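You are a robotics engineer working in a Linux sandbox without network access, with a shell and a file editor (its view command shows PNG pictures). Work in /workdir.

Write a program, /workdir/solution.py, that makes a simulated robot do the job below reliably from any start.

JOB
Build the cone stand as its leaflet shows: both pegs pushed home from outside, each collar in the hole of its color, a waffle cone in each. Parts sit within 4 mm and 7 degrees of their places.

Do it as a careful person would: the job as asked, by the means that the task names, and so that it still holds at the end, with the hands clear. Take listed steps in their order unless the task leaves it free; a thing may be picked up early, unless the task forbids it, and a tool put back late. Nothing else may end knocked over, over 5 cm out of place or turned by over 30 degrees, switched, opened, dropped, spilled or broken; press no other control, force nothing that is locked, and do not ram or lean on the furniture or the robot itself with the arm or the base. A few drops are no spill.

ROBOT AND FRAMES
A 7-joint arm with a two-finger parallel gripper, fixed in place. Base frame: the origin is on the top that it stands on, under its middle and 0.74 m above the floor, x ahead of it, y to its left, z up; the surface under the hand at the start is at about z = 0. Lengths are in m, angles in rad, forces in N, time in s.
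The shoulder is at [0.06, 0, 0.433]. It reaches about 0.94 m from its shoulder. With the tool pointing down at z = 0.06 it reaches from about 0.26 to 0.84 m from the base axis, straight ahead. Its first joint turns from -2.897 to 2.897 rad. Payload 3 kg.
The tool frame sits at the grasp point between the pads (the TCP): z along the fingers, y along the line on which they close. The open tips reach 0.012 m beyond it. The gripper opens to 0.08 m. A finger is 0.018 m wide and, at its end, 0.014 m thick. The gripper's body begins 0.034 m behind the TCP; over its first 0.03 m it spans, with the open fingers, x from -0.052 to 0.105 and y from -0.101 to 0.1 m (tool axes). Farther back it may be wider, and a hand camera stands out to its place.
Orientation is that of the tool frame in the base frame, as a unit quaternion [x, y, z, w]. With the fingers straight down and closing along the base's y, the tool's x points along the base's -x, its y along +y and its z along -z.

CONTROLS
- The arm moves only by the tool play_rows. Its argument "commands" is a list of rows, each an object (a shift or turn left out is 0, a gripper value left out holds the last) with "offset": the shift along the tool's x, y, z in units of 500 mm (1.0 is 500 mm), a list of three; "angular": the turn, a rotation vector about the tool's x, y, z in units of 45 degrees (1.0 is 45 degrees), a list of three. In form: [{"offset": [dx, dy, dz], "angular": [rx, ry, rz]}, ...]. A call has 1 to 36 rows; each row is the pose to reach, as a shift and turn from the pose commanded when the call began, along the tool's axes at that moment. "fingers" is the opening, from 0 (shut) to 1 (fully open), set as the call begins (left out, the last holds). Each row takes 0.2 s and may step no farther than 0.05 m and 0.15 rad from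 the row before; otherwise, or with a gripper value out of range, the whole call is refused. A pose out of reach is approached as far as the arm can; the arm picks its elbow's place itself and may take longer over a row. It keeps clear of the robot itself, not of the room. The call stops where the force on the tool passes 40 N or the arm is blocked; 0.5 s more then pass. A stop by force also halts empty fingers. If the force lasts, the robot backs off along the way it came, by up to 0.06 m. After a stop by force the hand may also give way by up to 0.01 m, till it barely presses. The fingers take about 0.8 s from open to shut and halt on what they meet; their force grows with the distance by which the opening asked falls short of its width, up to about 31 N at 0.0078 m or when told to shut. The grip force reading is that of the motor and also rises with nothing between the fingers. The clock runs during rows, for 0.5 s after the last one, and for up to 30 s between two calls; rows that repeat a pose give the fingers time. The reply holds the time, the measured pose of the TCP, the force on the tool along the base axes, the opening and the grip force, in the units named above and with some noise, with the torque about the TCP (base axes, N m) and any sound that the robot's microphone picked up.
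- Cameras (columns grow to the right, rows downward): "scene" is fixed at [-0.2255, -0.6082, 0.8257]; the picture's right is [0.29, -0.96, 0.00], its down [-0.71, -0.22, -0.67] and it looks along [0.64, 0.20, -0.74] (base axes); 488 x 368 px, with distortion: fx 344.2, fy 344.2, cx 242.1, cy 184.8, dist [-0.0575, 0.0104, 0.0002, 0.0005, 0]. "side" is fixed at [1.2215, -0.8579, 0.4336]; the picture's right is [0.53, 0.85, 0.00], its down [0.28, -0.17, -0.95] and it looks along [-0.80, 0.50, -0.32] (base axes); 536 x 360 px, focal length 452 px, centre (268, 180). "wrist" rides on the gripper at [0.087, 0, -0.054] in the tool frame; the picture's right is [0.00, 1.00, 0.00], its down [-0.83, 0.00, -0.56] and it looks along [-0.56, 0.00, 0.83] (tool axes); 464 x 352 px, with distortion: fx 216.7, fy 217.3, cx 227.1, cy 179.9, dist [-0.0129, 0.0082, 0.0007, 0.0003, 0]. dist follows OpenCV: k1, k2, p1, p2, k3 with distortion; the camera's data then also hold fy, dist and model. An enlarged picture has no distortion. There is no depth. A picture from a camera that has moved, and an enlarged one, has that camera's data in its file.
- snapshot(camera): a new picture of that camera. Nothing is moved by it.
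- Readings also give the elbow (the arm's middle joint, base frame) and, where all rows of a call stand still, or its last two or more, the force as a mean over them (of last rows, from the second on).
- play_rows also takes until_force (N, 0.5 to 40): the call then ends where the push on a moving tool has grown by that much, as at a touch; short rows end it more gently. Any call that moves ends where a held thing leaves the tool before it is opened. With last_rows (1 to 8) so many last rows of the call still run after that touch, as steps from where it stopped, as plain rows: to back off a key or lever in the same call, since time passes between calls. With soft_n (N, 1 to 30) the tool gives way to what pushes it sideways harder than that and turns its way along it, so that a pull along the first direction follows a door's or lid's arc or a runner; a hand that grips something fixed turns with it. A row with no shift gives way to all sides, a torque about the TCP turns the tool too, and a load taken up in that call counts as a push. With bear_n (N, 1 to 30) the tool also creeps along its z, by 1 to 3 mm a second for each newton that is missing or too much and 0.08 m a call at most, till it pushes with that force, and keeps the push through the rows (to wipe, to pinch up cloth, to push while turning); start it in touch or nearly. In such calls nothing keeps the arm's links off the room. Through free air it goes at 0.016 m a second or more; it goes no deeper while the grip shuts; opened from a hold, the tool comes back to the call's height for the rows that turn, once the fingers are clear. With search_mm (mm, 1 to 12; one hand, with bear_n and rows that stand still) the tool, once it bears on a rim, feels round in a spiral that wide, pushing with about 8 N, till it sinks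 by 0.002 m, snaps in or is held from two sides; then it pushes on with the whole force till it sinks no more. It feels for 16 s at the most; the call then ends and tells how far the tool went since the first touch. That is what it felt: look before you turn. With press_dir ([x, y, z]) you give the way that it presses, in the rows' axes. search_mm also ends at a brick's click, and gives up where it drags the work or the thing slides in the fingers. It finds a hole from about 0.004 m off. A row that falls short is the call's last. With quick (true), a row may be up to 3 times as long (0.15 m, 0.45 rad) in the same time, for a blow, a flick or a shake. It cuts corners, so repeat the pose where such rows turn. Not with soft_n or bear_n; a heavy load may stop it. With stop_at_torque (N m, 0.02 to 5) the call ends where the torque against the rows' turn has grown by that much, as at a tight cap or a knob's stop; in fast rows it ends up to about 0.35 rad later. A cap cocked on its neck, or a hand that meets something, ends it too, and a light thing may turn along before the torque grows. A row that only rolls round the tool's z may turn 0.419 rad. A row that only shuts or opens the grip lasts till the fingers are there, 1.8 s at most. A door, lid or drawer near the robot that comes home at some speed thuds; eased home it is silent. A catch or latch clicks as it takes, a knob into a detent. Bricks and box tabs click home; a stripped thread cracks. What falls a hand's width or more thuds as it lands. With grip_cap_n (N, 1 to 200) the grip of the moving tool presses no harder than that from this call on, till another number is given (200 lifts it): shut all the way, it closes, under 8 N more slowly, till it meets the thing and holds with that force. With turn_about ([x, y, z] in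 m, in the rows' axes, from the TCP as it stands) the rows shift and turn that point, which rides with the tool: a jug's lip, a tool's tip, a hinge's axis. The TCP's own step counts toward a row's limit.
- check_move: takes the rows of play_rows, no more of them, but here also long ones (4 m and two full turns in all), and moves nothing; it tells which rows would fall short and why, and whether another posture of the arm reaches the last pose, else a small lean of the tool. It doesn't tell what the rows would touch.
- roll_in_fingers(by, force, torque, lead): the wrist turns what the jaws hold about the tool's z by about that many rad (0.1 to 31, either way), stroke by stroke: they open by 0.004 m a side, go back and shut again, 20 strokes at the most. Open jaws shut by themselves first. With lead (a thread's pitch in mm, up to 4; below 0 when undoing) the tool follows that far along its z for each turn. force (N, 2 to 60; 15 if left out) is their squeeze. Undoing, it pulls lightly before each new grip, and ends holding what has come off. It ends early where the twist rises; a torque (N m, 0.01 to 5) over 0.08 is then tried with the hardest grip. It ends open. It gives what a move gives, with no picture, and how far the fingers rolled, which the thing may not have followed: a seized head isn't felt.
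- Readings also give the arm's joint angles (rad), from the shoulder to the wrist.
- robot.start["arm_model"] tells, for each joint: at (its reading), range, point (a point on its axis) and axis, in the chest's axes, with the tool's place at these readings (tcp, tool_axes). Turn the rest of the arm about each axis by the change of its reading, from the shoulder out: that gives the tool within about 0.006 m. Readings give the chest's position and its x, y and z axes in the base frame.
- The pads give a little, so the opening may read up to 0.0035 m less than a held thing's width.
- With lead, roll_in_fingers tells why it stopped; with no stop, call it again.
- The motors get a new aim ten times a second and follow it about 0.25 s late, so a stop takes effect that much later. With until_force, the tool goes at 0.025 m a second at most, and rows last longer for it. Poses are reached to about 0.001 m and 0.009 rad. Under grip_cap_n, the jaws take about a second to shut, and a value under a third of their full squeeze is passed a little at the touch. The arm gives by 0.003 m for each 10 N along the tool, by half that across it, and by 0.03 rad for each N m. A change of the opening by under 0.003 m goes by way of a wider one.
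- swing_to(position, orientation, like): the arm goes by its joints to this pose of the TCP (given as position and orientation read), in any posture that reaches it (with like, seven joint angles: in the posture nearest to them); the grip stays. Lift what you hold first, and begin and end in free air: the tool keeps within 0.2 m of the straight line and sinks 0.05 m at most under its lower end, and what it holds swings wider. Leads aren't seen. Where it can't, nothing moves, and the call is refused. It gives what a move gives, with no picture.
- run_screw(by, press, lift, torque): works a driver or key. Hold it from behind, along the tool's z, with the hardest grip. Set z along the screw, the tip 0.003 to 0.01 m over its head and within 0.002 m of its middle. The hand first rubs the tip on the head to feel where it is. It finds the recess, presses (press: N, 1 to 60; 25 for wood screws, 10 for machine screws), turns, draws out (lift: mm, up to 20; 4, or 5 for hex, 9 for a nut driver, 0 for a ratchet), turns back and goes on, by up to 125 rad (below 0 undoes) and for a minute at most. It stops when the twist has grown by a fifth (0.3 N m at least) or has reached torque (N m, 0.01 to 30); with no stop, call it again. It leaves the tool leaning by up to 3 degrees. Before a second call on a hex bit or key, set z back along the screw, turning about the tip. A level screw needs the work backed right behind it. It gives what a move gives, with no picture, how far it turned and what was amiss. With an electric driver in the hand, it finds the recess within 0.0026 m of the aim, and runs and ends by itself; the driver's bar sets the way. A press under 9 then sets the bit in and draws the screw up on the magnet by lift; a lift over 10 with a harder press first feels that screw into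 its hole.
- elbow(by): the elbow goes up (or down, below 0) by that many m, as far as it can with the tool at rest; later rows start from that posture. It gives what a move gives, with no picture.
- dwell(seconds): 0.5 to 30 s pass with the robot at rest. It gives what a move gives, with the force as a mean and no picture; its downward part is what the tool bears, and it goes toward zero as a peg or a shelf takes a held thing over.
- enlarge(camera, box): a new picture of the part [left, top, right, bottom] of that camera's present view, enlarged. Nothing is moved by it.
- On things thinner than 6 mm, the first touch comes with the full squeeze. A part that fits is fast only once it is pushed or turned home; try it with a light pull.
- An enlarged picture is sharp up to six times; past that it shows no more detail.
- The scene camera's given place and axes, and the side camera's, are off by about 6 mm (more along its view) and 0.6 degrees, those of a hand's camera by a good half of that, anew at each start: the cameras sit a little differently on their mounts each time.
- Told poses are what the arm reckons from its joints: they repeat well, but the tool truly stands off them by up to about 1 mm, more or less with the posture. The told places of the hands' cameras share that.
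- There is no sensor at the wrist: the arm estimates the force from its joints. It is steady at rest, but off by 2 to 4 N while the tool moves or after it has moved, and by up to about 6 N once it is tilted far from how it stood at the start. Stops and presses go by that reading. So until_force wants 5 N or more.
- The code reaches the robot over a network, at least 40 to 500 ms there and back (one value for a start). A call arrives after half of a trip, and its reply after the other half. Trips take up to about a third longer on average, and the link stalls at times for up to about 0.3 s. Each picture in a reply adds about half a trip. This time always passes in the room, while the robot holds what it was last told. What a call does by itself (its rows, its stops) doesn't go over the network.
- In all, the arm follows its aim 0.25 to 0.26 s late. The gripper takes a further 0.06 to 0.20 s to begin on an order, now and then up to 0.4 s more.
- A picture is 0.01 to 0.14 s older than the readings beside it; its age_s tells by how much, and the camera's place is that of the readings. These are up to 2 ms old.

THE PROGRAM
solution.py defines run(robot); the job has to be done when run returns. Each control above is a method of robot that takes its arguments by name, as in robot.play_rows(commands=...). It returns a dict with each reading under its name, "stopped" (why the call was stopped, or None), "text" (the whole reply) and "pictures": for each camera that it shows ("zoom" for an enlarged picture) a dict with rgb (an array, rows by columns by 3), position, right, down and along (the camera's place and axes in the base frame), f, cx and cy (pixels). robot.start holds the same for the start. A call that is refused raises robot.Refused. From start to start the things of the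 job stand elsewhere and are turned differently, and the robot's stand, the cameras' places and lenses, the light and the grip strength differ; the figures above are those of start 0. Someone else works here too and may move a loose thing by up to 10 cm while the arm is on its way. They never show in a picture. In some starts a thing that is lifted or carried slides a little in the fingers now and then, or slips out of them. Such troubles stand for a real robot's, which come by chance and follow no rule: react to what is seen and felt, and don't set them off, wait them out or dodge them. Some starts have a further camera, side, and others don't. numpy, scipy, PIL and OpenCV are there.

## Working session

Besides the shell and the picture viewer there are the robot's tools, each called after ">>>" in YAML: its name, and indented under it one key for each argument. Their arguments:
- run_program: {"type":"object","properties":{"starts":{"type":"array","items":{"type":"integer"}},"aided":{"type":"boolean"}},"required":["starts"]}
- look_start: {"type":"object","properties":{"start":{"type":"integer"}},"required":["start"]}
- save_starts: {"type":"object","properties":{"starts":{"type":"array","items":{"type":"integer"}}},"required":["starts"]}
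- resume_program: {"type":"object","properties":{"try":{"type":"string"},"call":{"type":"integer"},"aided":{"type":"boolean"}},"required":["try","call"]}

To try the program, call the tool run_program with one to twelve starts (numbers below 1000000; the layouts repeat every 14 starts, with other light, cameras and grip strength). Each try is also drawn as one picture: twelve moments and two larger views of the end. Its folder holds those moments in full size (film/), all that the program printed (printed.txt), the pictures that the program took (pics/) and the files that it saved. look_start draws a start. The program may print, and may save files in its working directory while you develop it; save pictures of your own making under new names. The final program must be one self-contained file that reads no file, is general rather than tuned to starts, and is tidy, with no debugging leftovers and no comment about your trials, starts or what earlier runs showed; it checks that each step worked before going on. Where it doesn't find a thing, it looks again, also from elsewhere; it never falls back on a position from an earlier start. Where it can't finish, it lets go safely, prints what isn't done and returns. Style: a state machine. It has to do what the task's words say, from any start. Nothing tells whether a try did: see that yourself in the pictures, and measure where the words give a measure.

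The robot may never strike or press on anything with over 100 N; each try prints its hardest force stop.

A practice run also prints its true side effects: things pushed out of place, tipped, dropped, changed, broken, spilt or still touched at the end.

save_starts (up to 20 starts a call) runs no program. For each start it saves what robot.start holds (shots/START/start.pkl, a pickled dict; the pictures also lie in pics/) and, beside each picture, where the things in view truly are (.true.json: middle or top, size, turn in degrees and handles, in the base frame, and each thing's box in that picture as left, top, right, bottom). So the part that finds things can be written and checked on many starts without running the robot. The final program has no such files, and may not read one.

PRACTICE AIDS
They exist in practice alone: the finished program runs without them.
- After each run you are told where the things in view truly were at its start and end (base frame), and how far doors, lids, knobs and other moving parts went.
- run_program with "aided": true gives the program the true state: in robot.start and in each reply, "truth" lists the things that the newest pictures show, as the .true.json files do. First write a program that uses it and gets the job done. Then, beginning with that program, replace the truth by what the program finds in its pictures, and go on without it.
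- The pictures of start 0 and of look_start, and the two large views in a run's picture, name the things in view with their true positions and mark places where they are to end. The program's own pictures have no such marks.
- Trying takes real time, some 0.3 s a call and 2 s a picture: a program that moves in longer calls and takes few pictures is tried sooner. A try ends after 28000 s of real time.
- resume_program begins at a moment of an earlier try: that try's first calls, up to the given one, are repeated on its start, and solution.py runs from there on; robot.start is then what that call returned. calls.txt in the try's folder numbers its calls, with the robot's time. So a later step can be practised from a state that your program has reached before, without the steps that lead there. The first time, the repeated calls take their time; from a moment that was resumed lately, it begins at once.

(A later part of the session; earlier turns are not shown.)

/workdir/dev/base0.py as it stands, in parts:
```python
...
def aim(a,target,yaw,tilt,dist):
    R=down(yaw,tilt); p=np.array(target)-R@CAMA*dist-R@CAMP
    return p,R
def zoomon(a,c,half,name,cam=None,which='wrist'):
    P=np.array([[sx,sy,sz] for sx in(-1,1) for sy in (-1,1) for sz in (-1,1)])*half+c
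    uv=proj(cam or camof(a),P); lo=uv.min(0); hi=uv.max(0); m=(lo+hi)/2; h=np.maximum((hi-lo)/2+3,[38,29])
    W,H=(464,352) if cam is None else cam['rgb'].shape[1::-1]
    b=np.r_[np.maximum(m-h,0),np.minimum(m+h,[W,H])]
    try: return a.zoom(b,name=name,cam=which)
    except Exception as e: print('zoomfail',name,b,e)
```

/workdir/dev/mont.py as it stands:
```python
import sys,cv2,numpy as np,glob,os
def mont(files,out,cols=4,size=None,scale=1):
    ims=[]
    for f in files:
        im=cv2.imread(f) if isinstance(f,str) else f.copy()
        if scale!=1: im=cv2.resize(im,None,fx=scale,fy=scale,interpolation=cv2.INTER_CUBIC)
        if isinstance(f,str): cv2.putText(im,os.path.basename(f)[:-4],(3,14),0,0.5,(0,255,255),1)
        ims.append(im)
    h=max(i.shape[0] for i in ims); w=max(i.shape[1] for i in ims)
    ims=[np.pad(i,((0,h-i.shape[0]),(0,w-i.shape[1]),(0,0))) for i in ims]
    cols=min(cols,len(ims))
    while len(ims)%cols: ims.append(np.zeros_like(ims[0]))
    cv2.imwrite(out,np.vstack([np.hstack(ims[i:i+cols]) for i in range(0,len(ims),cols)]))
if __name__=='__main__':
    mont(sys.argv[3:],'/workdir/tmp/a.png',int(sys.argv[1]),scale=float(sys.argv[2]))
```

>>> run_program:
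  starts: [0]
  aided: true

```text
start 0: the program ran to its end; ended at 109 s after 115 calls; force stops 0; side effects: none; picture: runs/005_start0/film.png
truly, at the start (base frame, m): slate foot middle [0.467, -0.29, 0.012], turned 0.0 degrees; drip dish middle [0.097, -0.322, 0.021], turned 0.0 degrees; upright middle [0.057, -0.232, 0.076], turned 0.0 degrees; locking peg middle [0.059, -0.482, 0.019], turned 0.0 degrees; drip dish middle [0.097, -0.407, 0.021], turned 0.0 degrees; upright middle [0.112, -0.232, 0.076], turned 0.0 degrees; locking peg middle [0.125, -0.482, 0.019], turned 180.0 degrees; cone rack middle [0.222, -0.343, 0.022], turned 90.0 degrees; cone collar middle [0.704, -0.467, 0.019], turned 0.0 degrees; waffle cone middle [0.798, -0.467, 0.07], turned 0.0 degrees; cone collar middle [0.704, -0.383, 0.019], turned 0.0 degrees; waffle cone middle [0.798, -0.383, 0.07], turned 0.0 degrees; cone collar middle [0.704, -0.299, 0.019], turned 0.0 degrees; waffle cone middle [0.798, -0.299, 0.07], turned 0.0 degrees; cone collar middle [0.704, -0.215, 0.019], turned 0.0 degrees; waffle cone middle [0.798, -0.215, 0.07], turned 0.0 degrees
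truly, at the end (base frame, m): slate foot middle [0.467, -0.29, 0.012], turned 0.0 degrees; drip dish middle [0.097, -0.322, 0.021], turned 0.0 degrees; upright middle [0.057, -0.232, 0.076], turned 0.0 degrees; locking peg middle [0.059, -0.482, 0.019], turned 0.0 degrees; drip dish middle [0.097, -0.407, 0.021], turned 0.0 degrees; upright middle [0.112, -0.232, 0.076], turned 0.0 degrees; locking peg middle [0.125, -0.482, 0.019], turned 180.0 degrees; cone rack middle [0.222, -0.343, 0.022], turned 90.0 degrees; cone collar middle [0.704, -0.467, 0.019], turned 0.0 degrees; waffle cone middle [0.798, -0.467, 0.07], turned 0.0 degrees; cone collar middle [0.704, -0.383, 0.019], turned 0.0 degrees; waffle cone middle [0.798, -0.383, 0.07], turned 0.0 degrees; cone collar middle [0.704, -0.299, 0.019], turned 0.0 degrees; waffle cone middle [0.798, -0.299, 0.07], turned 0.0 degrees; cone collar middle [0.704, -0.215, 0.019], turned 0.0 degrees; waffle cone middle [0.798, -0.215, 0.07], turned 0.0 degrees
.09   -0.4131  0.25  ] err mm [469.7 291.4 -67.1] deg [ -40.08  -10.64 -129.17] stop None F [-1.0, 0.5, -2.5] w 0.08 pics [] q [-1.112, 1.344, 1.29, 1.632, -1.063, 1.962, -1.789] t 84.4
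go [ 0.1043 -0.48    0.25  ] err mm [399.9 396.6 -54. ] deg [ -40.28  -10.71 -129.24] stop None F [-0.6, -0.9, -1.6] w 0.08 pics [] q [-1.525, 1.443, 1.497, 2.278, -1.457, 1.707, -3.194] t 88.3
go [ 0.1043 -0.48    0.1148] err mm [341.9 350.5 -32.2] deg [ -39.77  -10.24 -129.61] stop None F [-1.9, -2.3, -0.1] w 0.08 pics [] q [-1.674, 1.431, 1.215, 2.367, -1.676, 1.492, -3.246] t 90.3
go [ 0.1043 -0.48    0.25  ] err mm [399.8 397.  -53.9] deg [ -40.28  -10.71 -129.24] stop None F [-0.8, -0.1, -2.3] w 0.08 pics [] q [-1.52, 1.381, 1.478, 2.279, -1.421, 1.653, -3.197] t 93.6
go [ 0.639 -0.34   0.25 ] err mm [-237.    39.4   85.8] deg [ -30.3    -6.15 -131.88] stop None F [-0.2, 0.0, -1.9] w 0.08 pics [] q [-1.892, 1.723, 1.922, 2.267, -1.595, 2.347, -3.643] t 96.5
go [ 0.639  -0.34    0.1892] err mm [-244.3   37.4  128.4] deg [ -30.81   -6.9  -132.36] stop None F [-1.8, 0.3, -1.6] w 0.08 pics [] q [-1.936, 1.721, 1.876, 2.302, -1.62, 2.313, -3.643] t 97.6
zoomfail collar0 [646.06989776   0.         464.         -92.99282084] 646 is not a number from 0 to 464
zoomfail collar1 [ 698.99295191    0.          464.         -251.83503346] 698 is not a number from 0 to 464
zoomfail collar2 [ 810.06269313    0.          464.         -575.47439962] 810 is not a number from 0 to 464
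go [ 0.639 -0.34   0.25 ] err mm [-223.3   51.6  122.8] deg [ -30.82   -6.75 -132.36] stop None F [-1.3, -1.1, -1.3] w 0.08 pics [] q [-1.894, 1.466, 1.913, 2.21, -1.403, 2.197, -3.615] t 101.0
go [ 0.5751 -0.34    0.25  ] err mm [-118.7   93.3   96.8] deg [ -30.87   -6.74 -132.36] stop None F [-1.9, 0.8, -2.4] w 0.08 pics [] q [-1.51, 1.234, 1.656, 2.058, -1.429, 2.402, -3.48] t 103.0
go [ 0.5751 -0.34    0.1709] err mm [-146.2   74.5  103.4] deg [ -30.87   -6.74 -132.36] stop None F [-1.8, -0.8, -1.8] w 0.08 pics [] q [-1.593, 1.299, 1.545, 2.166, -1.536, 2.313, -3.456] t 104.6
zoomfail collar0 [1113.28801353    0.          464.         -268.33131792] 1113 is not a number from 0 to 464
zoomfail collar2 [   0.          564.82646859 -229.15870459  352.        ] 564 is not a number from 0 to 352
zoomfail cone1 [   0.          328.73624285 -397.48873866  352.        ] -397 is not a number from 0 to 464
zoomfail cone2 [   0.          288.0137022  -120.87189715  352.        ] -120 is not a number from 0 to 464
```

```bash
cd /workdir; cat runs/005*/printed.txt; cat > dev/lg.py <<'E'
import pickle,sys,cv2,glob,numpy as np
sys.path.insert(0,'/workdir/dev')
from mont import mont
def load(n): return pickle.load(open(glob.glob('/workdir/runs/%03d_*/log.pkl'%int(n))[0],'rb'))
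if __name__=='__main__':
    L=load(sys.argv[1]); idx=eval(sys.argv[2]) if len(sys.argv)>2 else range(len(L))
    sc=float(sys.argv[4]) if len(sys.argv)>4 else 1
    ims=[]
    for i in idx:
        if i>=len(L): continue
        im=L[i]['pic']['rgb'][...,::-1].copy()
        if sc!=1: im=cv2.resize(im,None,fx=sc,fy=sc,interpolation=cv2.INTER_CUBIC)
        cv2.putText(im,'%d %s'%(i,L[i]['name']),(3,14),0,0.5,(0,255,255),1); ims.append(im)
    mont(ims,'/workdir/tmp/a.png',int(sys.argv[3]) if len(sys.argv)>3 else 4); print(len(L))
E
python3 dev/lg.py 5 'range(20)'
```

```text
go [ 0.4877 -0.1167  0.3294] err mm [-0.2  0.2  0. ] deg [0. 0. 0.] stop None F [-0.7, -1.8, -1.5] w 0.08 pics [] q [-0.258, -0.161, -0.007, 2.543, -0.002, 0.757, -0.264] t 1.5
go [ 0.4877 -0.1167  0.3294] err mm [-0.1  0.2 -0.1] deg [0. 0. 0.] stop None F [-0.7, -1.8, -1.5] w 0.08 pics [] q [-0.258, -0.161, -0.007, 2.543, -0.002, 0.757, -0.264] t 2.6
go [ 0.5089 -0.29    0.3294] err mm [-0.4  0.4 -0.7] deg [0.14 0.06 0.08] stop None F [-1.5, -0.7, -1.3] w 0.08 pics [] q [-0.361, 0.394, -0.129, 1.778, -0.223, 1.513, -0.421] t 4.8
go [ 0.5089 -0.29    0.2063] err mm [-0.5  0.   0.2] deg [0.03 0.06 0.11] stop None F [-0.7, 0.6, -2.0] w 0.08 pics [] q [-0.37, 0.581, -0.126, 1.827, -0.213, 1.281, -0.379] t 6.8
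go [ 0.5089 -0.29    0.25  ] err mm [-0.3  0.   0.3] deg [0.03 0.06 0.11] stop None F [-1.0, -0.4, -1.8] w 0.08 pics [] q [-0.365, 0.506, -0.131, 1.824, -0.215, 1.358, -0.393] t 9.7
go [ 0.3964 -0.29    0.25  ] err mm [-0.6  0.5  0.1] deg [-0.23  0.    0.11] stop None F [-1.5, -0.5, -1.3] w 0.08 pics [] q [-0.532, 0.026, -0.178, 2.588, 0.003, 0.525, -0.714] t 11.6
go [ 0.3964 -0.29    0.1974] err mm [0.1 0.2 0.1] deg [-0.23  0.    0.  ] stop None F [-0.8, -0.9, -1.1] w 0.08 pics [] q [-0.536, 0.178, -0.162, 2.585, 0.068, 0.382, -0.761] t 13.2
go [ 0.3964 -0.29    0.25  ] err mm [-0.2  0.   0.6] deg [-0.23  0.    0.  ] stop None F [0.4, -0.8, 0.1] w 0.08 pics [] q [-0.524, 0.024, -0.185, 2.587, 0.003, 0.529, -0.714] t 16.1
go [ 0.467  -0.2081  0.25  ] err mm [0.1 0.1 0.1] deg [-0.08  0.24 -0.  ] stop None F [-0.9, -1.3, -1.6] w 0.08 pics [] q [-0.347, 0.059, -0.124, 2.539, 0.009, 0.546, 1.094] t 19.9
go [ 0.467  -0.2081  0.214 ] err mm [-0.5  0.1  0.3] deg [-0.08  0.24 -0.  ] stop None F [-0.9, -1.8, -2.3] w 0.08 pics [] q [-0.347, 0.154, -0.119, 2.545, 0.037, 0.449, 1.073] t 21.2
go [ 0.467  -0.2081  0.25  ] err mm [-0.2  0.3  0.5] deg [-0.08  0.24  0.08] stop None F [-0.6, -1.8, -1.0] w 0.08 pics [] q [-0.34, 0.058, -0.129, 2.541, 0.009, 0.546, 1.093] t 23.9
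go [ 0.467  -0.3719  0.25  ] err mm [-0.3  0.3  0.3] deg [0.24 0.24 0.  ] stop None F [-0.2, 0.6, -1.6] w 0.08 pics [] q [-0.833, 0.281, 0.091, 2.215, -0.04, 0.653, -2.283] t 30.3
go [ 0.467  -0.3719  0.214 ] err mm [-0.1 -0.1  0.2] deg [ 0.24  0.24 -0.16] stop None F [-1.0, -0.4, -1.0] w 0.08 pics [] q [-0.827, 0.358, 0.084, 2.215, -0.052, 0.576, -2.274] t 31.6
go [ 0.467  -0.3719  0.25  ] err mm [-0.2  0.7  0.4] deg [ 0.    0.   -0.16] stop None F [-0.5, -3.1, -0.2] w 0.08 pics [] q [-0.831, 0.278, 0.091, 2.22, -0.04, 0.644, -2.281] t 34.3
go [ 0.5379 -0.249   0.25  ] err mm [-0.3  0.1  0.4] deg [-0.08 -0.14 -0.09] stop None F [-0.6, -1.5, -0.9] w 0.08 pics [] q [-1.595, 0.567, 1.122, 2.218, -0.74, 0.799, -3.641] t 38.8
go [ 0.5379 -0.249   0.214 ] err mm [-0.6  0.  -0.1] deg [-0.08 -0.14 -0.2 ] stop None F [-1.6, -0.7, 0.0] w 0.08 pics [] q [-1.552, 0.668, 1.059, 2.206, -0.876, 0.778, -3.559] t 40.2
go [ 0.5379 -0.249   0.25  ] err mm [-0.2  0.5 -0.7] deg [-0.08 -0.14 -0.2 ] stop None F [-0.2, -2.8, -0.7] w 0.08 pics [] q [-1.656, 0.66, 1.196, 2.206, -0.85, 0.86, -3.573] t 42.9
go [ 0.2419 -0.36    0.25  ] err mm [263.8 100.2   0. ] deg [ -40.03  -10.74 -128.91] stop None F [-1.4, -0.5, 0.1] w 0.08 pics [] q [-1.883, 1.724, 1.684, 2.171, -1.55, 1.759, -3.643] t 44.8
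go [ 0.2419 -0.36    0.2263] err mm [258.8  97.9  14.3] deg [ -40.04  -10.58 -129.43] stop None F [-1.5, -1.3, -1.0] w 0.08 pics [] q [-1.904, 1.728, 1.663, 2.185, -1.564, 1.747, -3.643] t 45.7
go [ 0.2419 -0.36    0.25  ] err mm [268.9 106.4  10.4] deg [ -40.18  -10.58 -129.39] stop None F [-0.3, -1.1, -0.8] w 0.08 pics [] q [-1.871, 1.642, 1.676, 2.164, -1.487, 1.707, -3.62] t 50.3
go [ 0.2373 -0.3128  0.25  ] err mm [309.6  28.3   4.2] deg [ -40.26  -10.88 -129.33] stop None F [-2.9, -0.1, -1.7] w 0.08 pics [] q [-1.442, 1.183, 1.412, 1.848, -1.421, 1.869, -0.653] t 56.2
go [ 0.2373 -0.3128  0.2487] err mm [308.6  28.    4.5] deg [ -40.39  -10.89 -129.3 ] stop None F [-2.2, 0.3, -1.7] w 0.08 pics [] q [-1.445, 1.183, 1.41, 1.852, -1.421, 1.868, -0.653] t 57.6
zoomfail peg0 [330.87896726   0.         406.87896726 -49.69299327] -49 is not a number from 0 to 352
zoomfail peg1 [301.01313793   0.         377.01313793 -30.13279813] -30 is not a number from 0 to 352
go [ 0.2373 -0.3128  0.25  ] err mm [309.7  28.2   4.2] deg [ -40.39  -10.89 -129.3 ] stop None F [-2.2, 0.5, -1.7] w 0.08 pics [] q [-1.442, 1.183, 1.41, 1.848, -1.419, 1.869, -0.654] t 62.8
go [ 0.2238 -0.2382  0.25  ] err mm [382.8 -91.1  -9. ] deg [ -40.59  -10.88 -129.07] stop None F [-1.4, -0.1, -1.9] w 0.08 pics [] q [-1.449, 1.361, 1.459, 1.59, -1.361, 1.691, -0.831] t 64.6
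go [ 0.2238 -0.2382  0.2005] err mm [ 362.  -107.3   -1.2] deg [ -40.17  -10.84 -129.19] stop None F [-0.7, -0.4, -1.2] w 0.08 pics [] q [-1.513, 1.407, 1.414, 1.644, -1.415, 1.63, -0.841] t 66.2
zoomfail upTop [735.75738175   0.         464.         -32.31501925] 735 is not a number from 0 to 464
zoomfail upBot [561.01986703   0.         464.          11.22592471] 561 is not a number from 0 to 464
go [ 0.2238 -0.2382  0.25  ] err mm [382.6 -90.7  -8.7] deg [ -40.17  -10.84 -129.19] stop None F [0.1, -1.8, -1.2] w 0.08 pics [] q [-1.454, 1.351, 1.45, 1.597, -1.351, 1.676, -0.831] t 68.6
go [ 0.1    -0.3406  0.25  ] err mm [504.7 161.2 -68. ] deg [ -40.29  -10.88 -129.16] stop None F [-1.4, -2.4, 0.4] w 0.08 pics [] q [-1.159, 1.351, 1.342, 1.712, -1.471, 1.888, -1.878] t 72.2
go [ 0.1    -0.3406  0.1809] err mm [474.8 138.3 -56.6] deg [ -40.34  -10.89 -129.3 ] stop None F [-1.1, -1.6, -1.9] w 0.08 pics [] q [-1.237, 1.403, 1.267, 1.785, -1.553, 1.81, -1.868] t 73.8
go [ 0.1    -0.3406  0.25  ] err mm [505.  161.6 -67.9] deg [ -40.34  -10.89 -129.3 ] stop None F [-2.2, -1.3, -1.0] w 0.08 pics [] q [-1.159, 1.36, 1.349, 1.71, -1.478, 1.895, -1.876] t 77.9
go [ 0.09   -0.4131  0.25  ] err mm [469.5 291.2 -67.1] deg [ -40.16  -10.54 -129.14] stop None F [-2.6, -0.2, -1.0] w 0.08 pics [] q [-1.136, 1.454, 1.381, 1.621, -1.154, 2.047, -1.751] t 79.7
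go [ 0.09   -0.4131  0.1125] err mm [410.6 245.7 -44.7] deg [ -40.26  -10.63 -129.1 ] stop None F [-2.5, -0.2, -1.8] w 0.08 pics [] q [-1.244, 1.436, 1.131, 1.751, -1.23, 1.798, -1.833] t 81.6
zoomfail peg1 [473.30782286   5.24425973 464.          63.24425973] 473 is not a number from 0 to 464
go [ 0.09   -0.4131  0.25  ] err mm [469.7 291.4 -67.1] deg [ -40.08  -10.64 -129.17] stop None F [-1.0, 0.5, -2.5] w 0.08 pics [] q [-1.112, 1.344, 1.29, 1.632, -1.063, 1.962, -1.789] t 84.4
go [ 0.1043 -0.48    0.25  ] err mm [399.9 396.6 -54. ] deg [ -40.28  -10.71 -129.24] stop None F [-0.6, -0.9, -1.6] w 0.08 pics [] q [-1.525, 1.443, 1.497, 2.278, -1.457, 1.707, -3.194] t 88.3
go [ 0.1043 -0.48    0.1148] err mm [341.9 350.5 -32.2] deg [ -39.77  -10.24 -129.61] stop None F [-1.9, -2.3, -0.1] w 0.08 pics [] q [-1.674, 1.431, 1.215, 2.367, -1.676, 1.492, -3.246] t 90.3
go [ 0.1043 -0.48    0.25  ] err mm [399.8 397.  -53.9] deg [ -40.28  -10.71 -129.24] stop None F [-0.8, -0.1, -2.3] w 0.08 pics [] q [-1.52, 1.381, 1.478, 2.279, -1.421, 1.653, -3.197] t 93.6
go [ 0.639 -0.34   0.25 ] err mm [-237.    39.4   85.8] deg [ -30.3    -6.15 -131.88] stop None F [-0.2, 0.0, -1.9] w 0.08 pics [] q [-1.892, 1.723, 1.922, 2.267, -1.595, 2.347, -3.643] t 96.5
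go [ 0.639  -0.34    0.1892] err mm [-244.3   37.4  128.4] deg [ -30.81   -6.9  -132.36] stop None F [-1.8, 0.3, -1.6] w 0.08 pics [] q [-1.936, 1.721, 1.876, 2.302, -1.62, 2.313, -3.643] t 97.6
zoomfail collar0 [646.06989776   0.         464.         -92.99282084] 646 is not a number from 0 to 464
zoomfail collar1 [ 698.99295191    0.          464.         -251.83503346] 698 is not a number from 0 to 464
zoomfail collar2 [ 810.06269313    0.          464.         -575.47439962] 810 is not a number from 0 to 464
go [ 0.639 -0.34   0.25 ] err mm [-223.3   51.6  122.8] deg [ -30.82   -6.75 -132.36] stop None F [-1.3, -1.1, -1.3] w 0.08 pics [] q [-1.894, 1.466, 1.913, 2.21, -1.403, 2.197, -3.615] t 101.0
go [ 0.5751 -0.34    0.25  ] err mm [-118.7   93.3   96.8] deg [ -30.87   -6.74 -132.36] stop None F [-1.9, 0.8, -2.4] w 0.08 pics [] q [-1.51, 1.234, 1.656, 2.058, -1.429, 2.402, -3.48] t 103.0
go [ 0.5751 -0.34    0.1709] err mm [-146.2   74.5  103.4] deg [ -30.87   -6.74 -132.36] stop None F [-1.8, -0.8, -1.8] w 0.08 pics [] q [-1.593, 1.299, 1.545, 2.166, -1.536, 2.313, -3.456] t 104.6
zoomfail collar0 [1113.28801353    0.          464.         -268.33131792] 1113 is not a number from 0 to 464
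zoomfail collar2 [   0.          564.82646859 -229.15870459  352.        ] 564 is not a number from 0 to 352
zoomfail cone1 [   0.          328.73624285 -397.48873866  352.        ] -397 is not a number from 0 to 464
zoomfail cone2 [   0.          288.0137022  -120.87189715  352.        ] -120 is not a number from 0 to 464
63
```

View /workdir/tmp/a.png

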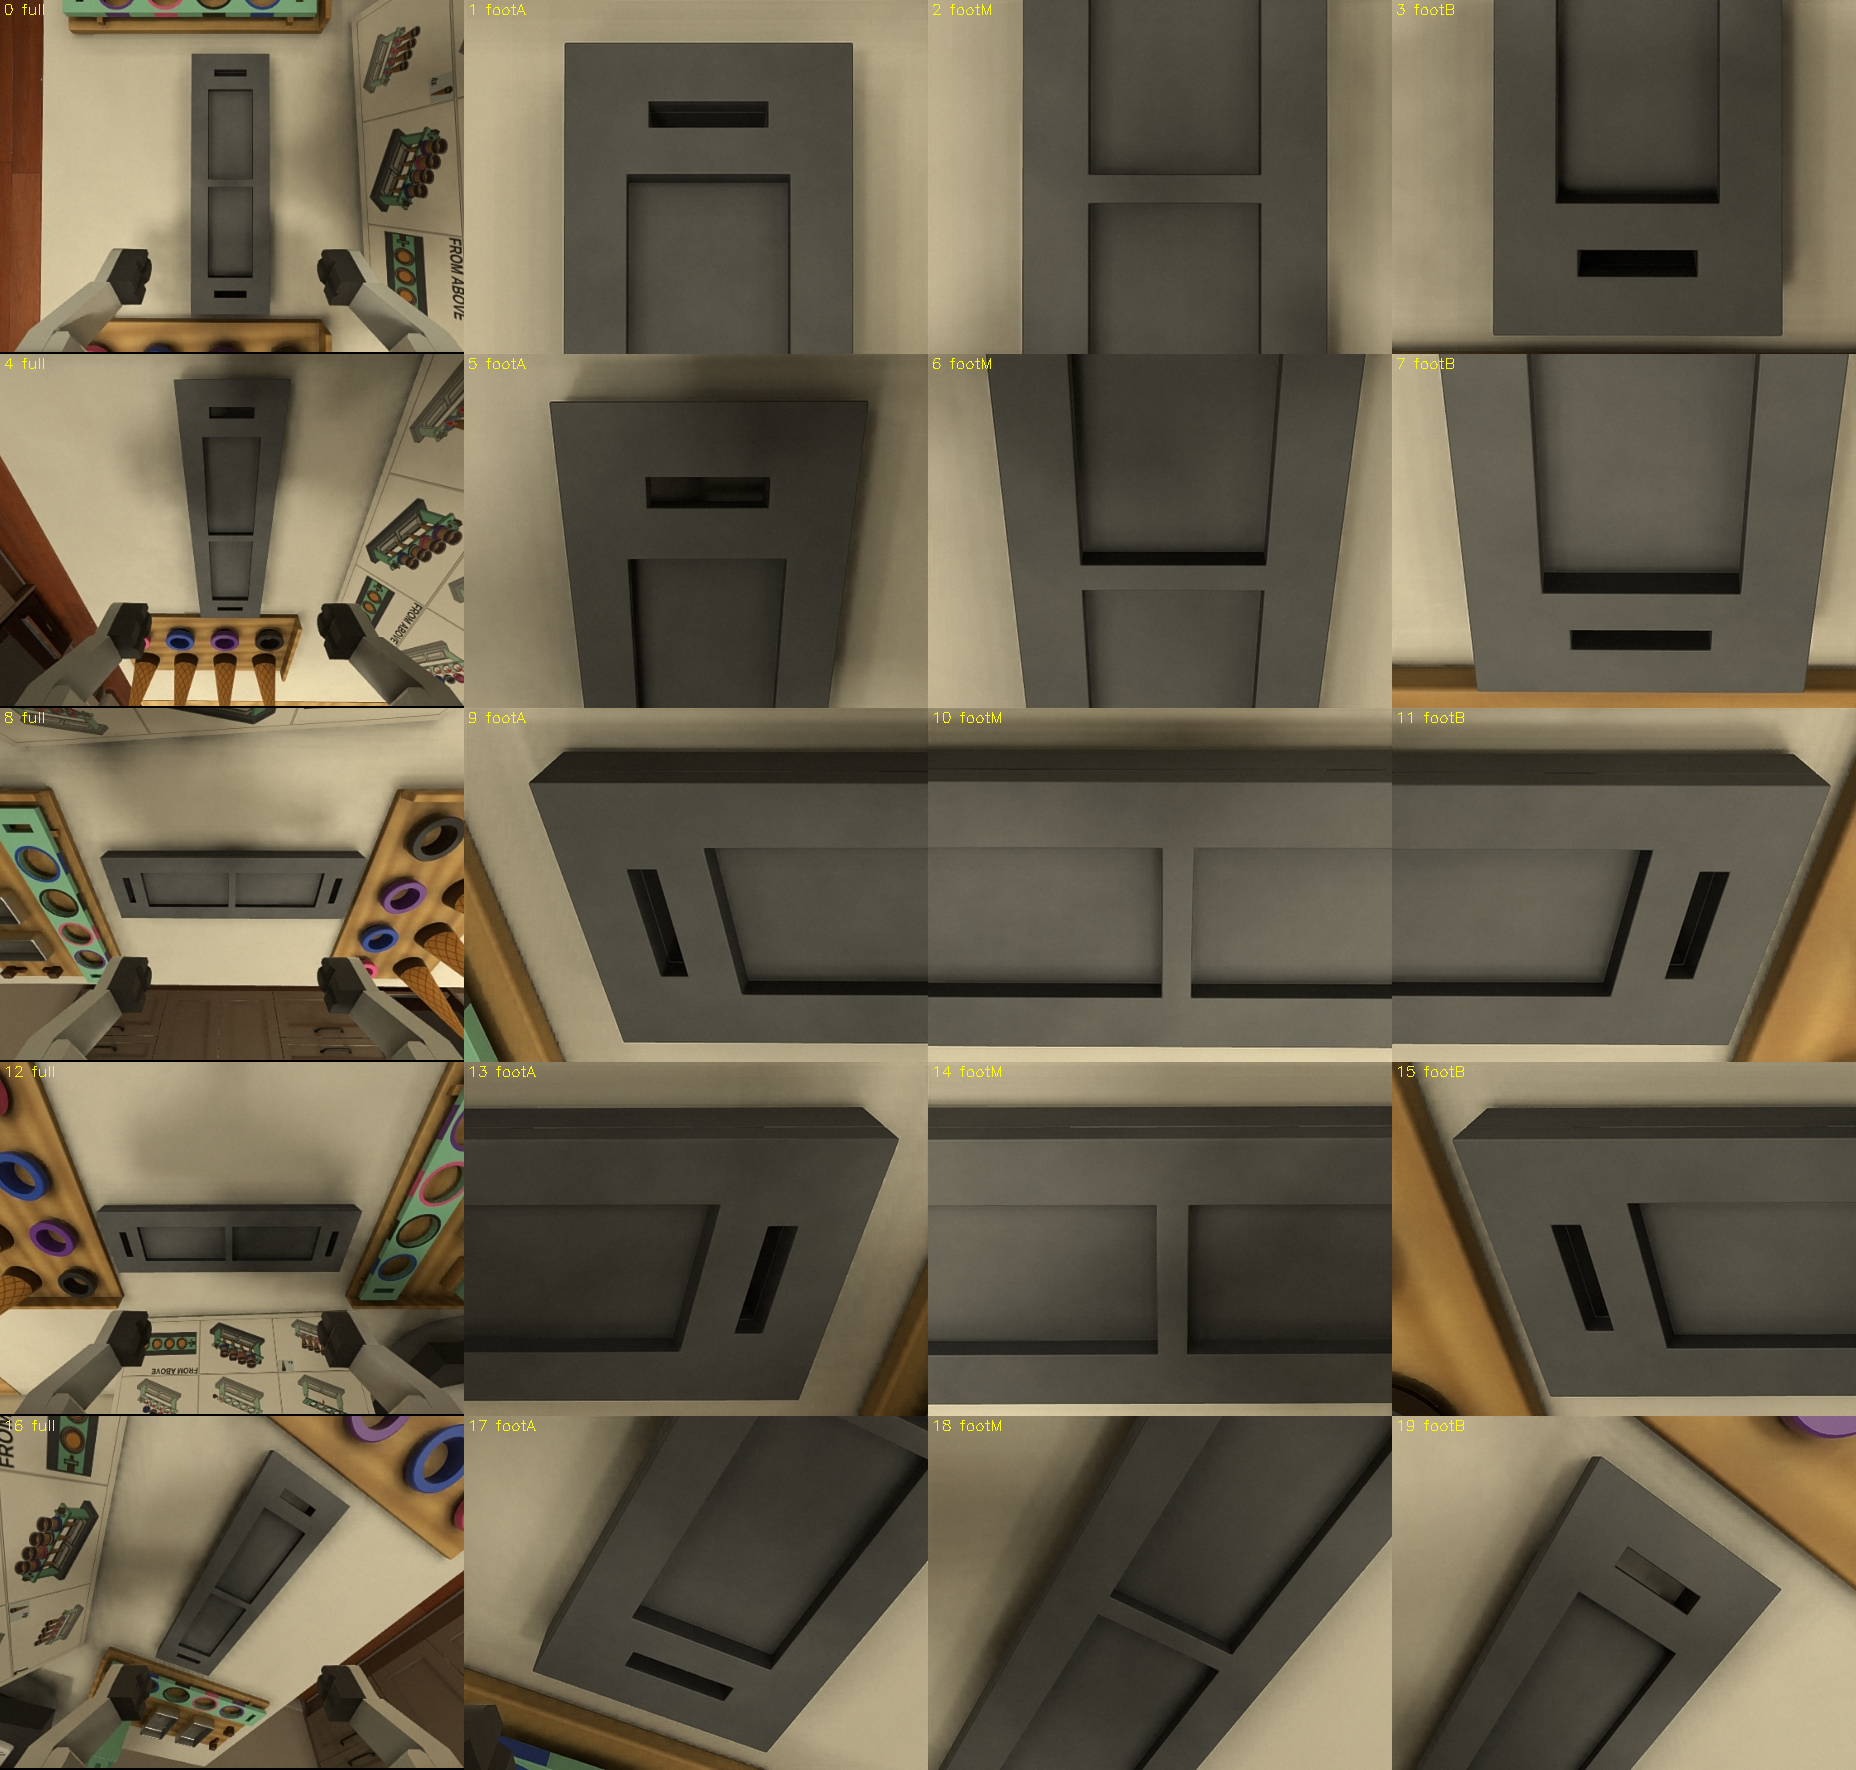

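```bash
cd /workdir; cat > dev/kin.py <<'E'
import time, pickle
import numpy as np, cv2
from scipy.spatial.transform import Rotation as Rot

def rotm(v):
    return cv2.Rodrigues(np.asarray(v, float).reshape(3, 1))[0]

def rotv(R):
    return Rot.from_matrix(R).as_rotvec()

def rz(a):
    return rotm([0, 0, a])

class Chain:
    def __init__(self, start):
        m = start['arm_model']
        C = np.array(start['chest axes'], float).T
        o = np.array(start['chest position'], float)
        self.at = np.array(m['at'], float)
        self.lo, self.hi = np.array(m['range'], float).T
        self.points = np.array(m['point'], float) @ C.T + o
        self.axes = np.array(m['axis'], float) @ C.T
        self.axes /= np.linalg.norm(self.axes, axis=1)[:, None]
        self.tcp = C @ np.array(m['tcp'], float) + o
        self.tool = Rot.from_matrix(C @ np.array(m['tool_axes'], float).T).as_matrix()

    def forward(self, q):
        R, t = np.eye(3), np.zeros(3)
        points, axes = np.empty((7, 3)), np.empty((7, 3))
        for i in range(7):
            points[i], axes[i] = R @ self.points[i] + t, R @ self.axes[i]
            Q = rotm(axes[i] * (q[i] - self.at[i]))
            R, t = Q @ R, Q @ (t - points[i]) + points[i]
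        return R @ self.tcp + t, R @ self.tool, points, axes

    def solve(self, p, R, q, rest=None, margin=0.03, steps=80):
        q = np.array(q, float)
        lo, hi = self.lo + margin, self.hi - margin
        for k in range(steps):
            tp, tR, points, axes = self.forward(q)
            e = np.r_[p - tp, 0.3 * cv2.Rodrigues(R @ tR.T)[0].ravel()]
            J = np.vstack([np.cross(axes, tp - points).T, 0.3 * axes.T])
            pull = np.zeros(7) if rest is None or k > steps - 15 else 0.3 * (rest - q)
            free = np.ones(7, bool)
            for _ in range(3):
                Jf = J * free
                inv = Jf.T @ np.linalg.inv(Jf @ Jf.T + 1e-4 * np.eye(6))
                dq = inv @ e + (pull - inv @ (Jf @ pull)) * free
                stuck = free & (((q <= lo) & (dq < 0)) | ((q >= hi) & (dq > 0)))
                if not stuck.any():
                    break
                free &= ~stuck
            q = np.clip(q + dq * min(1, 0.3 / (np.abs(dq).max() + 1e-12)), lo, hi)
            if np.abs(dq).max() < 2e-4:
                break
        return q, np.linalg.norm(e)

    def posture(self, p, R, margin=0.05):
        az = np.arctan2(p[1], p[0] - 0.06)
        best = None
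        for q7 in (-2.8, -0.8, 1.2):
            rest = np.array([az, 0.2, 0, 2.2, 0, 0.8, q7])
            q, e = self.solve(p, R, rest, np.r_[rest[:6], -0.8], margin)
            room = np.minimum(q - self.lo, self.hi - q)
            cost = 1e3 * max(e - 3e-4, 0) + q[2] ** 2 + 0.3 * q[4] ** 2 + np.sum(np.maximum(0.35 - room, 0) ** 2) * 10
            if best is None or cost < best[0]:
                best = cost, q, e
        return best[1], best[2]
E
cat > dev/arm1.py <<'E'
def down(yaw=0.0, tilt=0.0):
    R0=np.diag([-1.,1.,-1.])
    return Rot.from_euler('z',yaw).as_matrix()@Rot.from_euler('y',-tilt).as_matrix()@R0

class Arm:
    def __init__(s,robot):
        s.robot=robot; s.last=robot.start
        s.p,s.R=s.meas()
        s.log=[]
        import os
        s.ch=Chain(robot.start if 'arm_model' in robot.start else pickle.load(open('/workdir/shots/0/start.pkl','rb')))
    def meas(s):
        return np.array(s.last['position'],float), Rot.from_quat(s.last['orientation']).as_matrix()
    def rows(s,p,R,step=0.04,astep=0.12):
        d=s.R.T@(np.array(p)-s.p); rv=Rot.from_matrix(s.R.T@R).as_rotvec()
        n=int(max(1,np.ceil(np.linalg.norm(d)/step),np.ceil(np.linalg.norm(rv)/astep)))
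        return [dict(offset=list(d*(i+1)/n/0.5),angular=list(rv*(i+1)/n/(np.pi/4))) for i in range(n)]
    def done(s,r,p,R,tag):
        s.last=r
        pm,Rm=s.meas(); e=pm-p; ea=rotv(Rm@R.T)
        extra=[l for l in r['text'].split('\n') if l.split(':')[0] not in ('clock','position','orientation','contact_force','moment','gripper_width','finger_force','joint angles','elbow','chest position','chest axes',"joints allow a turn about the tool's z of")]
        print(tag,np.round(p,4),'e',np.round(e*1e3,1),np.round(np.degrees(ea),1),'F',r['contact_force'],'w',r['gripper_width'],r['finger_force'],'q',np.round(r['joint angles'],2).tolist(),'t',r['clock'],r['stopped'] or '',extra or '')
        if r['stopped'] or np.linalg.norm(e)>0.008 or np.linalg.norm(ea)>0.05: s.p,s.R=pm,Rm
        else: s.p,s.R=np.array(p,float),R
        return r
    def go(s,p,R=None,hold=1,step=0.04,astep=0.12,**kw):
        R=s.R if R is None else R
        rows=s.rows(p,R,step,astep); rows+= [rows[-1]]*hold
        return s.done(s.robot.play_rows(commands=rows,**kw),p,R,'go')
    def swing(s,p,R,q=None):
        if q is None:
            q,e=s.ch.posture(np.array(p,float),R); print('   ik',np.round(q,2),round(e,4))
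        return s.done(s.robot.swing_to(position=list(map(float,p)),orientation=list(Rot.from_matrix(R).as_quat()),like=list(q)),p,R,'swing')
    def snap(s,cam='wrist',name=None):
        r=s.robot.snapshot(camera=cam); p=r['pictures'][cam]
        s.log.append(dict(name=name,cam=cam,pic=p,tcp=s.meas(),w=s.last['gripper_width'],q=s.last['joint angles'],truth=r.get('truth')))
        return p
    def zoom(s,box,cam='wrist',name=None):
        r=s.robot.enlarge(camera=cam,box=[int(v) for v in box]); p=r['pictures']['zoom']
        s.log.append(dict(name=name,cam=cam+'zoom',pic=p,tcp=s.meas(),w=s.last['gripper_width'],q=s.last['joint angles'],truth=r.get('truth')))
        return p
    def save(s):
        pickle.dump(s.log,open('log.pkl','wb'))
E
sed -n '/^CAMP/,$p' dev/base0.py >> dev/arm1.py
cat dev/kin.py dev/arm1.py > solution.py; cat >> solution.py <<'E'
def run(robot):
    a=Arm(robot)
    A=np.array
    a.go(a.p+[0,0,0.08])
    def view(t,yaw,tilt,dist,items):
        p,R=aim(a,t,np.radians(yaw),tilt,dist)
        zs=max(a.p[2],p[2],0.27)
        q,e=a.ch.posture(A([p[0],p[1],zs]),R)
        if e>1e-3: print('skip',t,yaw,tilt,e); return
        a.go([a.p[0],a.p[1],zs]); a.swing([p[0],p[1],zs],R); a.go(p,R,hold=2)
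        a.snap(name='full')
        for n,c,h in items: zoomon(a,A(c),A(h),n)
    RK=[('rack%d'%i,[0.222,-0.343+y,0.022],[0.033,0.045,0.004]) for i,y in enumerate([-0.12,-0.04,0.04,0.12])]
    DI=[('dish0',[0.097,-0.322,0.021],[0.058,0.03,0.011]),('dish1',[0.097,-0.407,0.021],[0.058,0.03,0.011])]
    PG=[('peg0',[0.059,-0.482,0.019],[0.02,0.01,0.01]),('peg1',[0.125,-0.482,0.019],[0.02,0.01,0.01])]
    UP=[('upTop',[0.085,-0.232,0.12],[0.03,0.03,0.025]),('upBot',[0.085,-0.232,0.03],[0.04,0.035,0.025])]
    view([0.2,-0.36,0.02],0,-0.6,0.3,RK+DI+PG)
    view([0.14,-0.33,0.03],-170,0,0.33,RK+DI+PG+UP)
    view([0.10,-0.26,0.07],-170,0.4,0.27,UP)
    view([0.10,-0.40,0.02],-90,0,0.26,DI+PG)
    view([0.09,-0.48,0.02],-90,0.4,0.2,PG)
    view([0.09,-0.48,0.02],0,-0.3,0.18,PG+DI[1:])
    CO=[('collar%d'%i,[0.704,-0.467+0.084*i,0.019],[0.028,0.028,0.01]) for i in (1,2)]
    CN=[('cone%d'%i,[0.798,-0.467+0.084*i,0.07],[0.026,0.026,0.062]) for i in (1,2)]
    view([0.704,-0.34,0.02],0,0,0.27,CO+CN)
    view([0.74,-0.34,0.04],0,0.5,0.3,CO+CN)
    for cam in ['scene','side']:
        p=a.snap(cam,name=cam)
        zoomon(a,a.p+a.R@[0,0,-0.06],A([0.09,0.09,0.09]),'hand',p,cam)
    p=robot.start['pictures']['side']
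    zoomon(a,A([0.798,-0.467,0.07]),A([0.03,0.03,0.065]),'conesS',p,'side')
    zoomon(a,A([0.704,-0.467,0.02]),A([0.03,0.03,0.02]),'collarS',p,'side')
    a.save()
E
```

```text
(no output)
```

>>> run_program:
  starts: [0]
  aided: true

```text
start 0: the program ran to its end; ended at 80 s after 76 calls; force stops 0; side effects: none; picture: runs/006_start0/film.png
truly, at the start (base frame, m): slate foot middle [0.467, -0.29, 0.012], turned 0.0 degrees; drip dish middle [0.097, -0.322, 0.021], turned 0.0 degrees; upright middle [0.057, -0.232, 0.076], turned 0.0 degrees; locking peg middle [0.059, -0.482, 0.019], turned 0.0 degrees; drip dish middle [0.097, -0.407, 0.021], turned 0.0 degrees; upright middle [0.112, -0.232, 0.076], turned 0.0 degrees; locking peg middle [0.125, -0.482, 0.019], turned 180.0 degrees; cone rack middle [0.222, -0.343, 0.022], turned 90.0 degrees; cone collar middle [0.704, -0.467, 0.019], turned 0.0 degrees; waffle cone middle [0.798, -0.467, 0.07], turned 0.0 degrees; cone collar middle [0.704, -0.383, 0.019], turned 0.0 degrees; waffle cone middle [0.798, -0.383, 0.07], turned 0.0 degrees; cone collar middle [0.704, -0.299, 0.019], turned 0.0 degrees; waffle cone middle [0.798, -0.299, 0.07], turned 0.0 degrees; cone collar middle [0.704, -0.215, 0.019], turned 0.0 degrees; waffle cone middle [0.798, -0.215, 0.07], turned 0.0 degrees
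truly, at the end (base frame, m): slate foot middle [0.467, -0.29, 0.012], turned 0.0 degrees; drip dish middle [0.097, -0.322, 0.021], turned 0.0 degrees; upright middle [0.057, -0.232, 0.076], turned 0.0 degrees; locking peg middle [0.059, -0.482, 0.019], turned 0.0 degrees; drip dish middle [0.097, -0.407, 0.021], turned 0.0 degrees; upright middle [0.112, -0.232, 0.076], turned 0.0 degrees; locking peg middle [0.125, -0.482, 0.019], turned 180.0 degrees; cone rack middle [0.222, -0.343, 0.022], turned 90.0 degrees; cone collar middle [0.704, -0.467, 0.019], turned 0.0 degrees; waffle cone middle [0.798, -0.467, 0.07], turned 0.0 degrees; cone collar middle [0.704, -0.383, 0.019], turned 0.0 degrees; waffle cone middle [0.798, -0.383, 0.07], turned 0.0 degrees; cone collar middle [0.704, -0.299, 0.019], turned 0.0 degrees; waffle cone middle [0.798, -0.299, 0.07], turned 0.0 degrees; cone collar middle [0.704, -0.215, 0.019], turned 0.0 degrees; waffle cone middle [0.798, -0.215, 0.07], turned 0.0 degrees
2] [-0.2 -0.  -0.2] F [-1.2, -0.7, -1.7] w 0.08 0.1 q [-1.56, 0.04, 0.1, 2.9, -0.01, 0.21, 0.13] t 42.5  ['mean force: [-1.22, -0.96, -1.99]']
go [ 0.1    -0.3406  0.27  ] e [ 0.4  0.1 -0.2] [-0.2 -0.  -0.2] F [-1.5, -3.0, -1.3] w 0.08 0.1 q [-1.56, -0.31, 0.12, 2.9, 0.07, 0.56, 0.07] t 46.0  
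   ik [-1.8  -0.14  0.38  2.91  0.25 -0.04 -0.09] 0.0007
swing [ 0.09   -0.4131  0.27  ] e [ 0.6 -0.3 -0.6] [-0.   0.1 -0. ] F [0.0, 0.6, -0.8] w 0.08 0.0 q [-1.83, -0.13, 0.42, 2.91, 0.24, -0.04, -0.08] t 47.8  
go [ 0.09   -0.4131  0.1125] e [ 0.  -0.2  0.2] [-0.1 -0.2  0. ] F [-1.3, -1.1, -2.0] w 0.08 0.1 q [-1.63, 0.55, 0.19, 2.76, 0.24, -0.57, -0.15] t 51.1  ['mean force: [-1.15, -1.47, -2.08]']
go [ 0.09   -0.4131  0.27  ] e [  0.2   0.2 -27.4] [-0.2 -0.2  0. ] F [1.0, -2.0, -0.1] w 0.08 0.0 q [-1.39, 0.01, 0.1, 2.84, 0.87, -0.14, -0.59] t 54.3  ["out of reach, approached as far as the arm can: row 4 (row 4: the arm can't take that pose from this posture; short by 0.027 m and 0.0 rad)"]
   ik [-1.43  0.1   0.02  2.4  -0.45  0.74 -1.06] 0.0001
swing [ 0.1043 -0.48    0.27  ] e [-0.5  0.2 -0.6] [-0.1  0.1  0.1] F [-0.4, 1.2, -0.8] w 0.08 0.0 q [-1.33, 0.1, -0.08, 2.41, -0.44, 0.73, -1.07] t 57.1  
go [ 0.1043 -0.48    0.1148] e [-0.3  0.3  0.3] [-0.2 -0.1  0. ] F [-0.3, -0.7, -0.2] w 0.08 0.0 q [-1.33, 0.5, -0.12, 2.34, -0.63, 0.41, -0.84] t 59.0  ['mean force: [-0.14, -1.03, -0.83]']
go [ 0.1043 -0.48    0.27  ] e [-0.1  0.4 -0.3] [-0.2 -0.1  0. ] F [-0.2, 0.0, -1.6] w 0.08 0.0 q [-1.35, 0.1, -0.06, 2.41, -0.44, 0.73, -1.07] t 62.4  
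   ik [-0.49  0.55 -0.04  1.72  0.03  0.88 -0.55] 0.0001
swing [ 0.639 -0.34   0.27 ] e [-0.6 -1.4  0.2] [-0.2  0.   0. ] F [-1.3, -0.4, -1.0] w 0.08 0.0 q [-0.49, 0.55, -0.04, 1.72, 0.03, 0.87, -0.55] t 65.6  
go [ 0.639  -0.34    0.1892] e [0.1 0.5 0.2] [-0.2  0.   0. ] F [-0.5, -2.9, -2.2] w 0.08 0.1 q [-0.49, 0.69, -0.04, 1.72, 0.03, 0.74, -0.55] t 68.1  ['mean force: [-0.7, -2.91, -1.99]']
go [ 0.639 -0.34   0.27 ] e [ 0.3  0.  -0.1] [-0.2  0.   0. ] F [0.2, -2.4, -0.8] w 0.08 0.1 q [-0.49, 0.55, -0.05, 1.72, 0.03, 0.87, -0.55] t 71.7  
   ik [-0.91  0.35  0.35  2.2   0.69  0.25 -1.24] 0.0004
swing [ 0.5751 -0.34    0.27  ] e [-0.   0.3  0.2] [ 0.1 -0.3  0. ] F [0.6, -2.1, 0.3] w 0.08 0.0 q [-0.89, 0.35, 0.34, 2.2, 0.73, 0.25, -1.27] t 73.7  
go [ 0.5751 -0.34    0.1709] e [ 0.2 -0.1  0.1] [ 0.2 -0.2  0.1] F [1.0, -3.0, -2.2] w 0.08 0.1 q [-0.98, 0.61, 0.45, 2.13, 0.83, 0.06, -1.47] t 75.5  ['mean force: [1.15, -2.88, -2.16]']
```

```bash
cd /workdir; head -c 4000 runs/006*/printed.txt; python3 dev/lg.py 6 'range(20)'
```

```text
go [ 0.4877 -0.1167  0.3294] e [-0.2  0.2  0.2] [0. 0. 0.] F [-0.9, -1.8, -1.6] w 0.08 0.1 q [-0.26, -0.16, -0.01, 2.54, -0.0, 0.76, -0.26] t 1.5  
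go [ 0.4877 -0.1167  0.3294] e [-0.2  0.2  0. ] [0. 0. 0.] F [-0.9, -1.9, -1.8] w 0.08 0.1 q [-0.26, -0.16, -0.01, 2.54, -0.0, 0.76, -0.26] t 2.7  ['mean force: [-0.85, -1.86, -1.72]']
   ik [-1.03 -0.07  0.12  2.43 -0.49  1.22 -0.64] 0.0001
swing [ 0.2419 -0.36    0.3294] e [-0.1 -0.2 -0.3] [ 0.3 -0.2 -0.3] F [-1.3, -0.3, -0.4] w 0.08 0.0 q [-1.0, -0.07, 0.09, 2.42, -0.48, 1.22, -0.64] t 4.9  
go [ 0.2419 -0.36    0.2263] e [-0.2  0.2 -0. ] [ 0.2 -0.1 -0.2] F [-1.4, 0.9, -1.6] w 0.08 0.0 q [-0.99, 0.16, 0.06, 2.46, -0.58, 1.0, -0.5] t 6.7  ['mean force: [-1.26, 0.62, -2.4]']
go [ 0.2419 -0.36    0.27  ] e [-0.2  0.1  0.4] [ 0.1 -0.1 -0.1] F [-1.6, 0.2, -2.3] w 0.08 0.1 q [-0.98, 0.05, 0.06, 2.45, -0.53, 1.09, -0.56] t 11.5  
   ik [-1.47 -0.28  0.46  2.84  0.24  0.57  1.74] 0.0005
swing [ 0.2373 -0.3128  0.27  ] e [0. 0. 0.] [ 0.1  0.  -0. ] F [-0.2, -2.4, -0.7] w 0.08 0.0 q [-1.4, -0.27, 0.39, 2.84, 0.19, 0.56, 1.77] t 15.6  
go [ 0.2373 -0.3128  0.2487] e [0.1 0.9 0.4] [0.1 0.  0.1] F [-0.9, -2.0, -1.0] w 0.08 0.1 q [-1.42, -0.2, 0.4, 2.85, 0.17, 0.49, 1.79] t 17.0  ['mean force: [-0.89, -2.18, -1.03]']
go [ 0.2373 -0.3128  0.27  ] e [ 0.   0.6 -0.1] [0.1 0.  0.2] F [-1.1, -1.8, -0.7] w 0.08 0.1 q [-1.44, -0.28, 0.43, 2.84, 0.22, 0.57, 1.76] t 22.5  
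   ik [-0.22 -0.43 -0.64  2.88 -0.71  1.01 -3.6 ] 0.0008
swing [ 0.2238 -0.2382  0.27  ] e [0.2 0.2 0.1] [ 0.  -0.2 -0.1] F [-0.9, 0.5, -1.5] w 0.08 0.1 q [-0.22, -0.44, -0.64, 2.88, -0.7, 1.0, -3.6] t 30.7  
go [ 0.2238 -0.2382  0.2005] e [-0.1 -0.   0.1] [ 0.  -0.2 -0.1] F [-1.3, -2.4, -0.7] w 0.08 0.1 q [-0.18, -0.13, -0.72, 2.89, -0.72, 0.69, -3.56] t 32.2  ['mean force: [-0.7, -2.31, -1.24]']
go [ 0.2238 -0.2382  0.27  ] e [-0.1  0.3 -0.2] [ 0.  -0.2 -0.1] F [-2.1, -0.2, -2.1] w 0.08 0.1 q [-0.21, -0.44, -0.66, 2.88, -0.71, 1.01, -3.6] t 34.8  
   ik [-1.59 -0.31  0.16  2.89  0.09  0.56  0.05] 0.0002
swing [ 0.1    -0.3406  0.27  ] e [-0.5 -0.4  0.1] [-0.2 -0.  -0.2] F [-2.1, -0.4, -1.3] w 0.08 0.0 q [-1.55, -0.31, 0.11, 2.9, 0.06, 0.56, 0.08] t 40.7  
go [ 0.1    -0.3406  0.1809] e [0.2 0.  0.2] [-0.2 -0.  -0.2] F [-1.2, -0.7, -1.7] w 0.08 0.1 q [-1.56, 0.04, 0.1, 2.9, -0.01, 0.21, 0.13] t 42.5  ['mean force: [-1.22, -0.96, -1.99]']
go [ 0.1    -0.3406  0.27  ] e [ 0.4  0.1 -0.2] [-0.2 -0.  -0.2] F [-1.5, -3.0, -1.3] w 0.08 0.1 q [-1.56, -0.31, 0.12, 2.9, 0.07, 0.56, 0.07] t 46.0  
   ik [-1.8  -0.14  0.38  2.91  0.25 -0.04 -0.09] 0.0007
swing [ 0.09   -0.4131  0.27  ] e [ 0.6 -0.3 -0.6] [-0.   0.1 -0. ] F [0.0, 0.6, -0.8] w 0.08 0.0 q [-1.83, -0.13, 0.42, 2.91, 0.24, -0.04, -0.08] t 47.8  
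go [ 0.09   -0.4131  0.1125] e [ 0.  -0.2  0.2] [-0.1 -0.2  0. ] F [-1.3, -1.1, -2.0] w 0.08 0.1 q [-1.63, 0.55, 0.19, 2.76, 0.24, -0.57, -0.15] t 51.1  ['mean force: [-1.15, -1.47, -2.08]']
go [ 0.09   -0.4131  0.27  ] e [  0.2   0.2 -27.4] [-0.2 -0.2  0. ] F [1.0, -2.0, -0.1] w 0.08 0.0 q [-1.39, 0.01, 0.1, 2.84, 0.87, -0.14, -0.59] t 54.3  ["out of reach, approached as far as the arm can: row 4 (row 4: the arm can't take that pose from this posture; short by 0.027 m and 0.0 rad)"]
   ik [-1.43  0.1   0.02  2.4  -0.45  0.74 -1.06] 0.0001
swing [ 0.1043 -0.48    0.27  ] e [-0.5  0.2 -0.6] [-0.1  0.1  0.1] F [-0.4, 1.2, -0.8] w 0.08 0.0 q [-1.33, 0.1, -0.08, 2.41, -0.44, 0.73, -1.07] t 57.1  
go [ 0.1043 -0.48    0.1148] e [-0.3  0.3  0.3] [-0.2 -0.1  0. ] F [-0.3, -0.7, -0.2] w 0.08 0.0 q [-1.33, 0.5, -0.12, 2.34, -0.63, 0.41, -0.84] t 59.0  ['mean force: [-0.14, -1.03, -0.83]']
go [ 0.1043 -0.48    0.27  ] e [-0.1  0.4 -0.3] [-0.2 -0.1  0. ] F [-0.2, 0.0, -1.6] w 0.08 0.0 q [-1.35, 0.1, -0.06, 2.41, -0.44, 0.73, -1.07] t 62.4  
   ik [-0.49  0.55 -0.04  1.72  0.03  0.88 -0.55] 0.0001
swing [ 0.639 -0.34   0.27 ] e [-0.6 -1.4  0.2] [-0.2  0.   0. ] F [-1.3, -0.4, -1.0] w 0.08 0.0 q [-0.49, 0.55, -0.04, 1.72, 0.03, 0.87, -0.55] t 65.6  
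go 51
```

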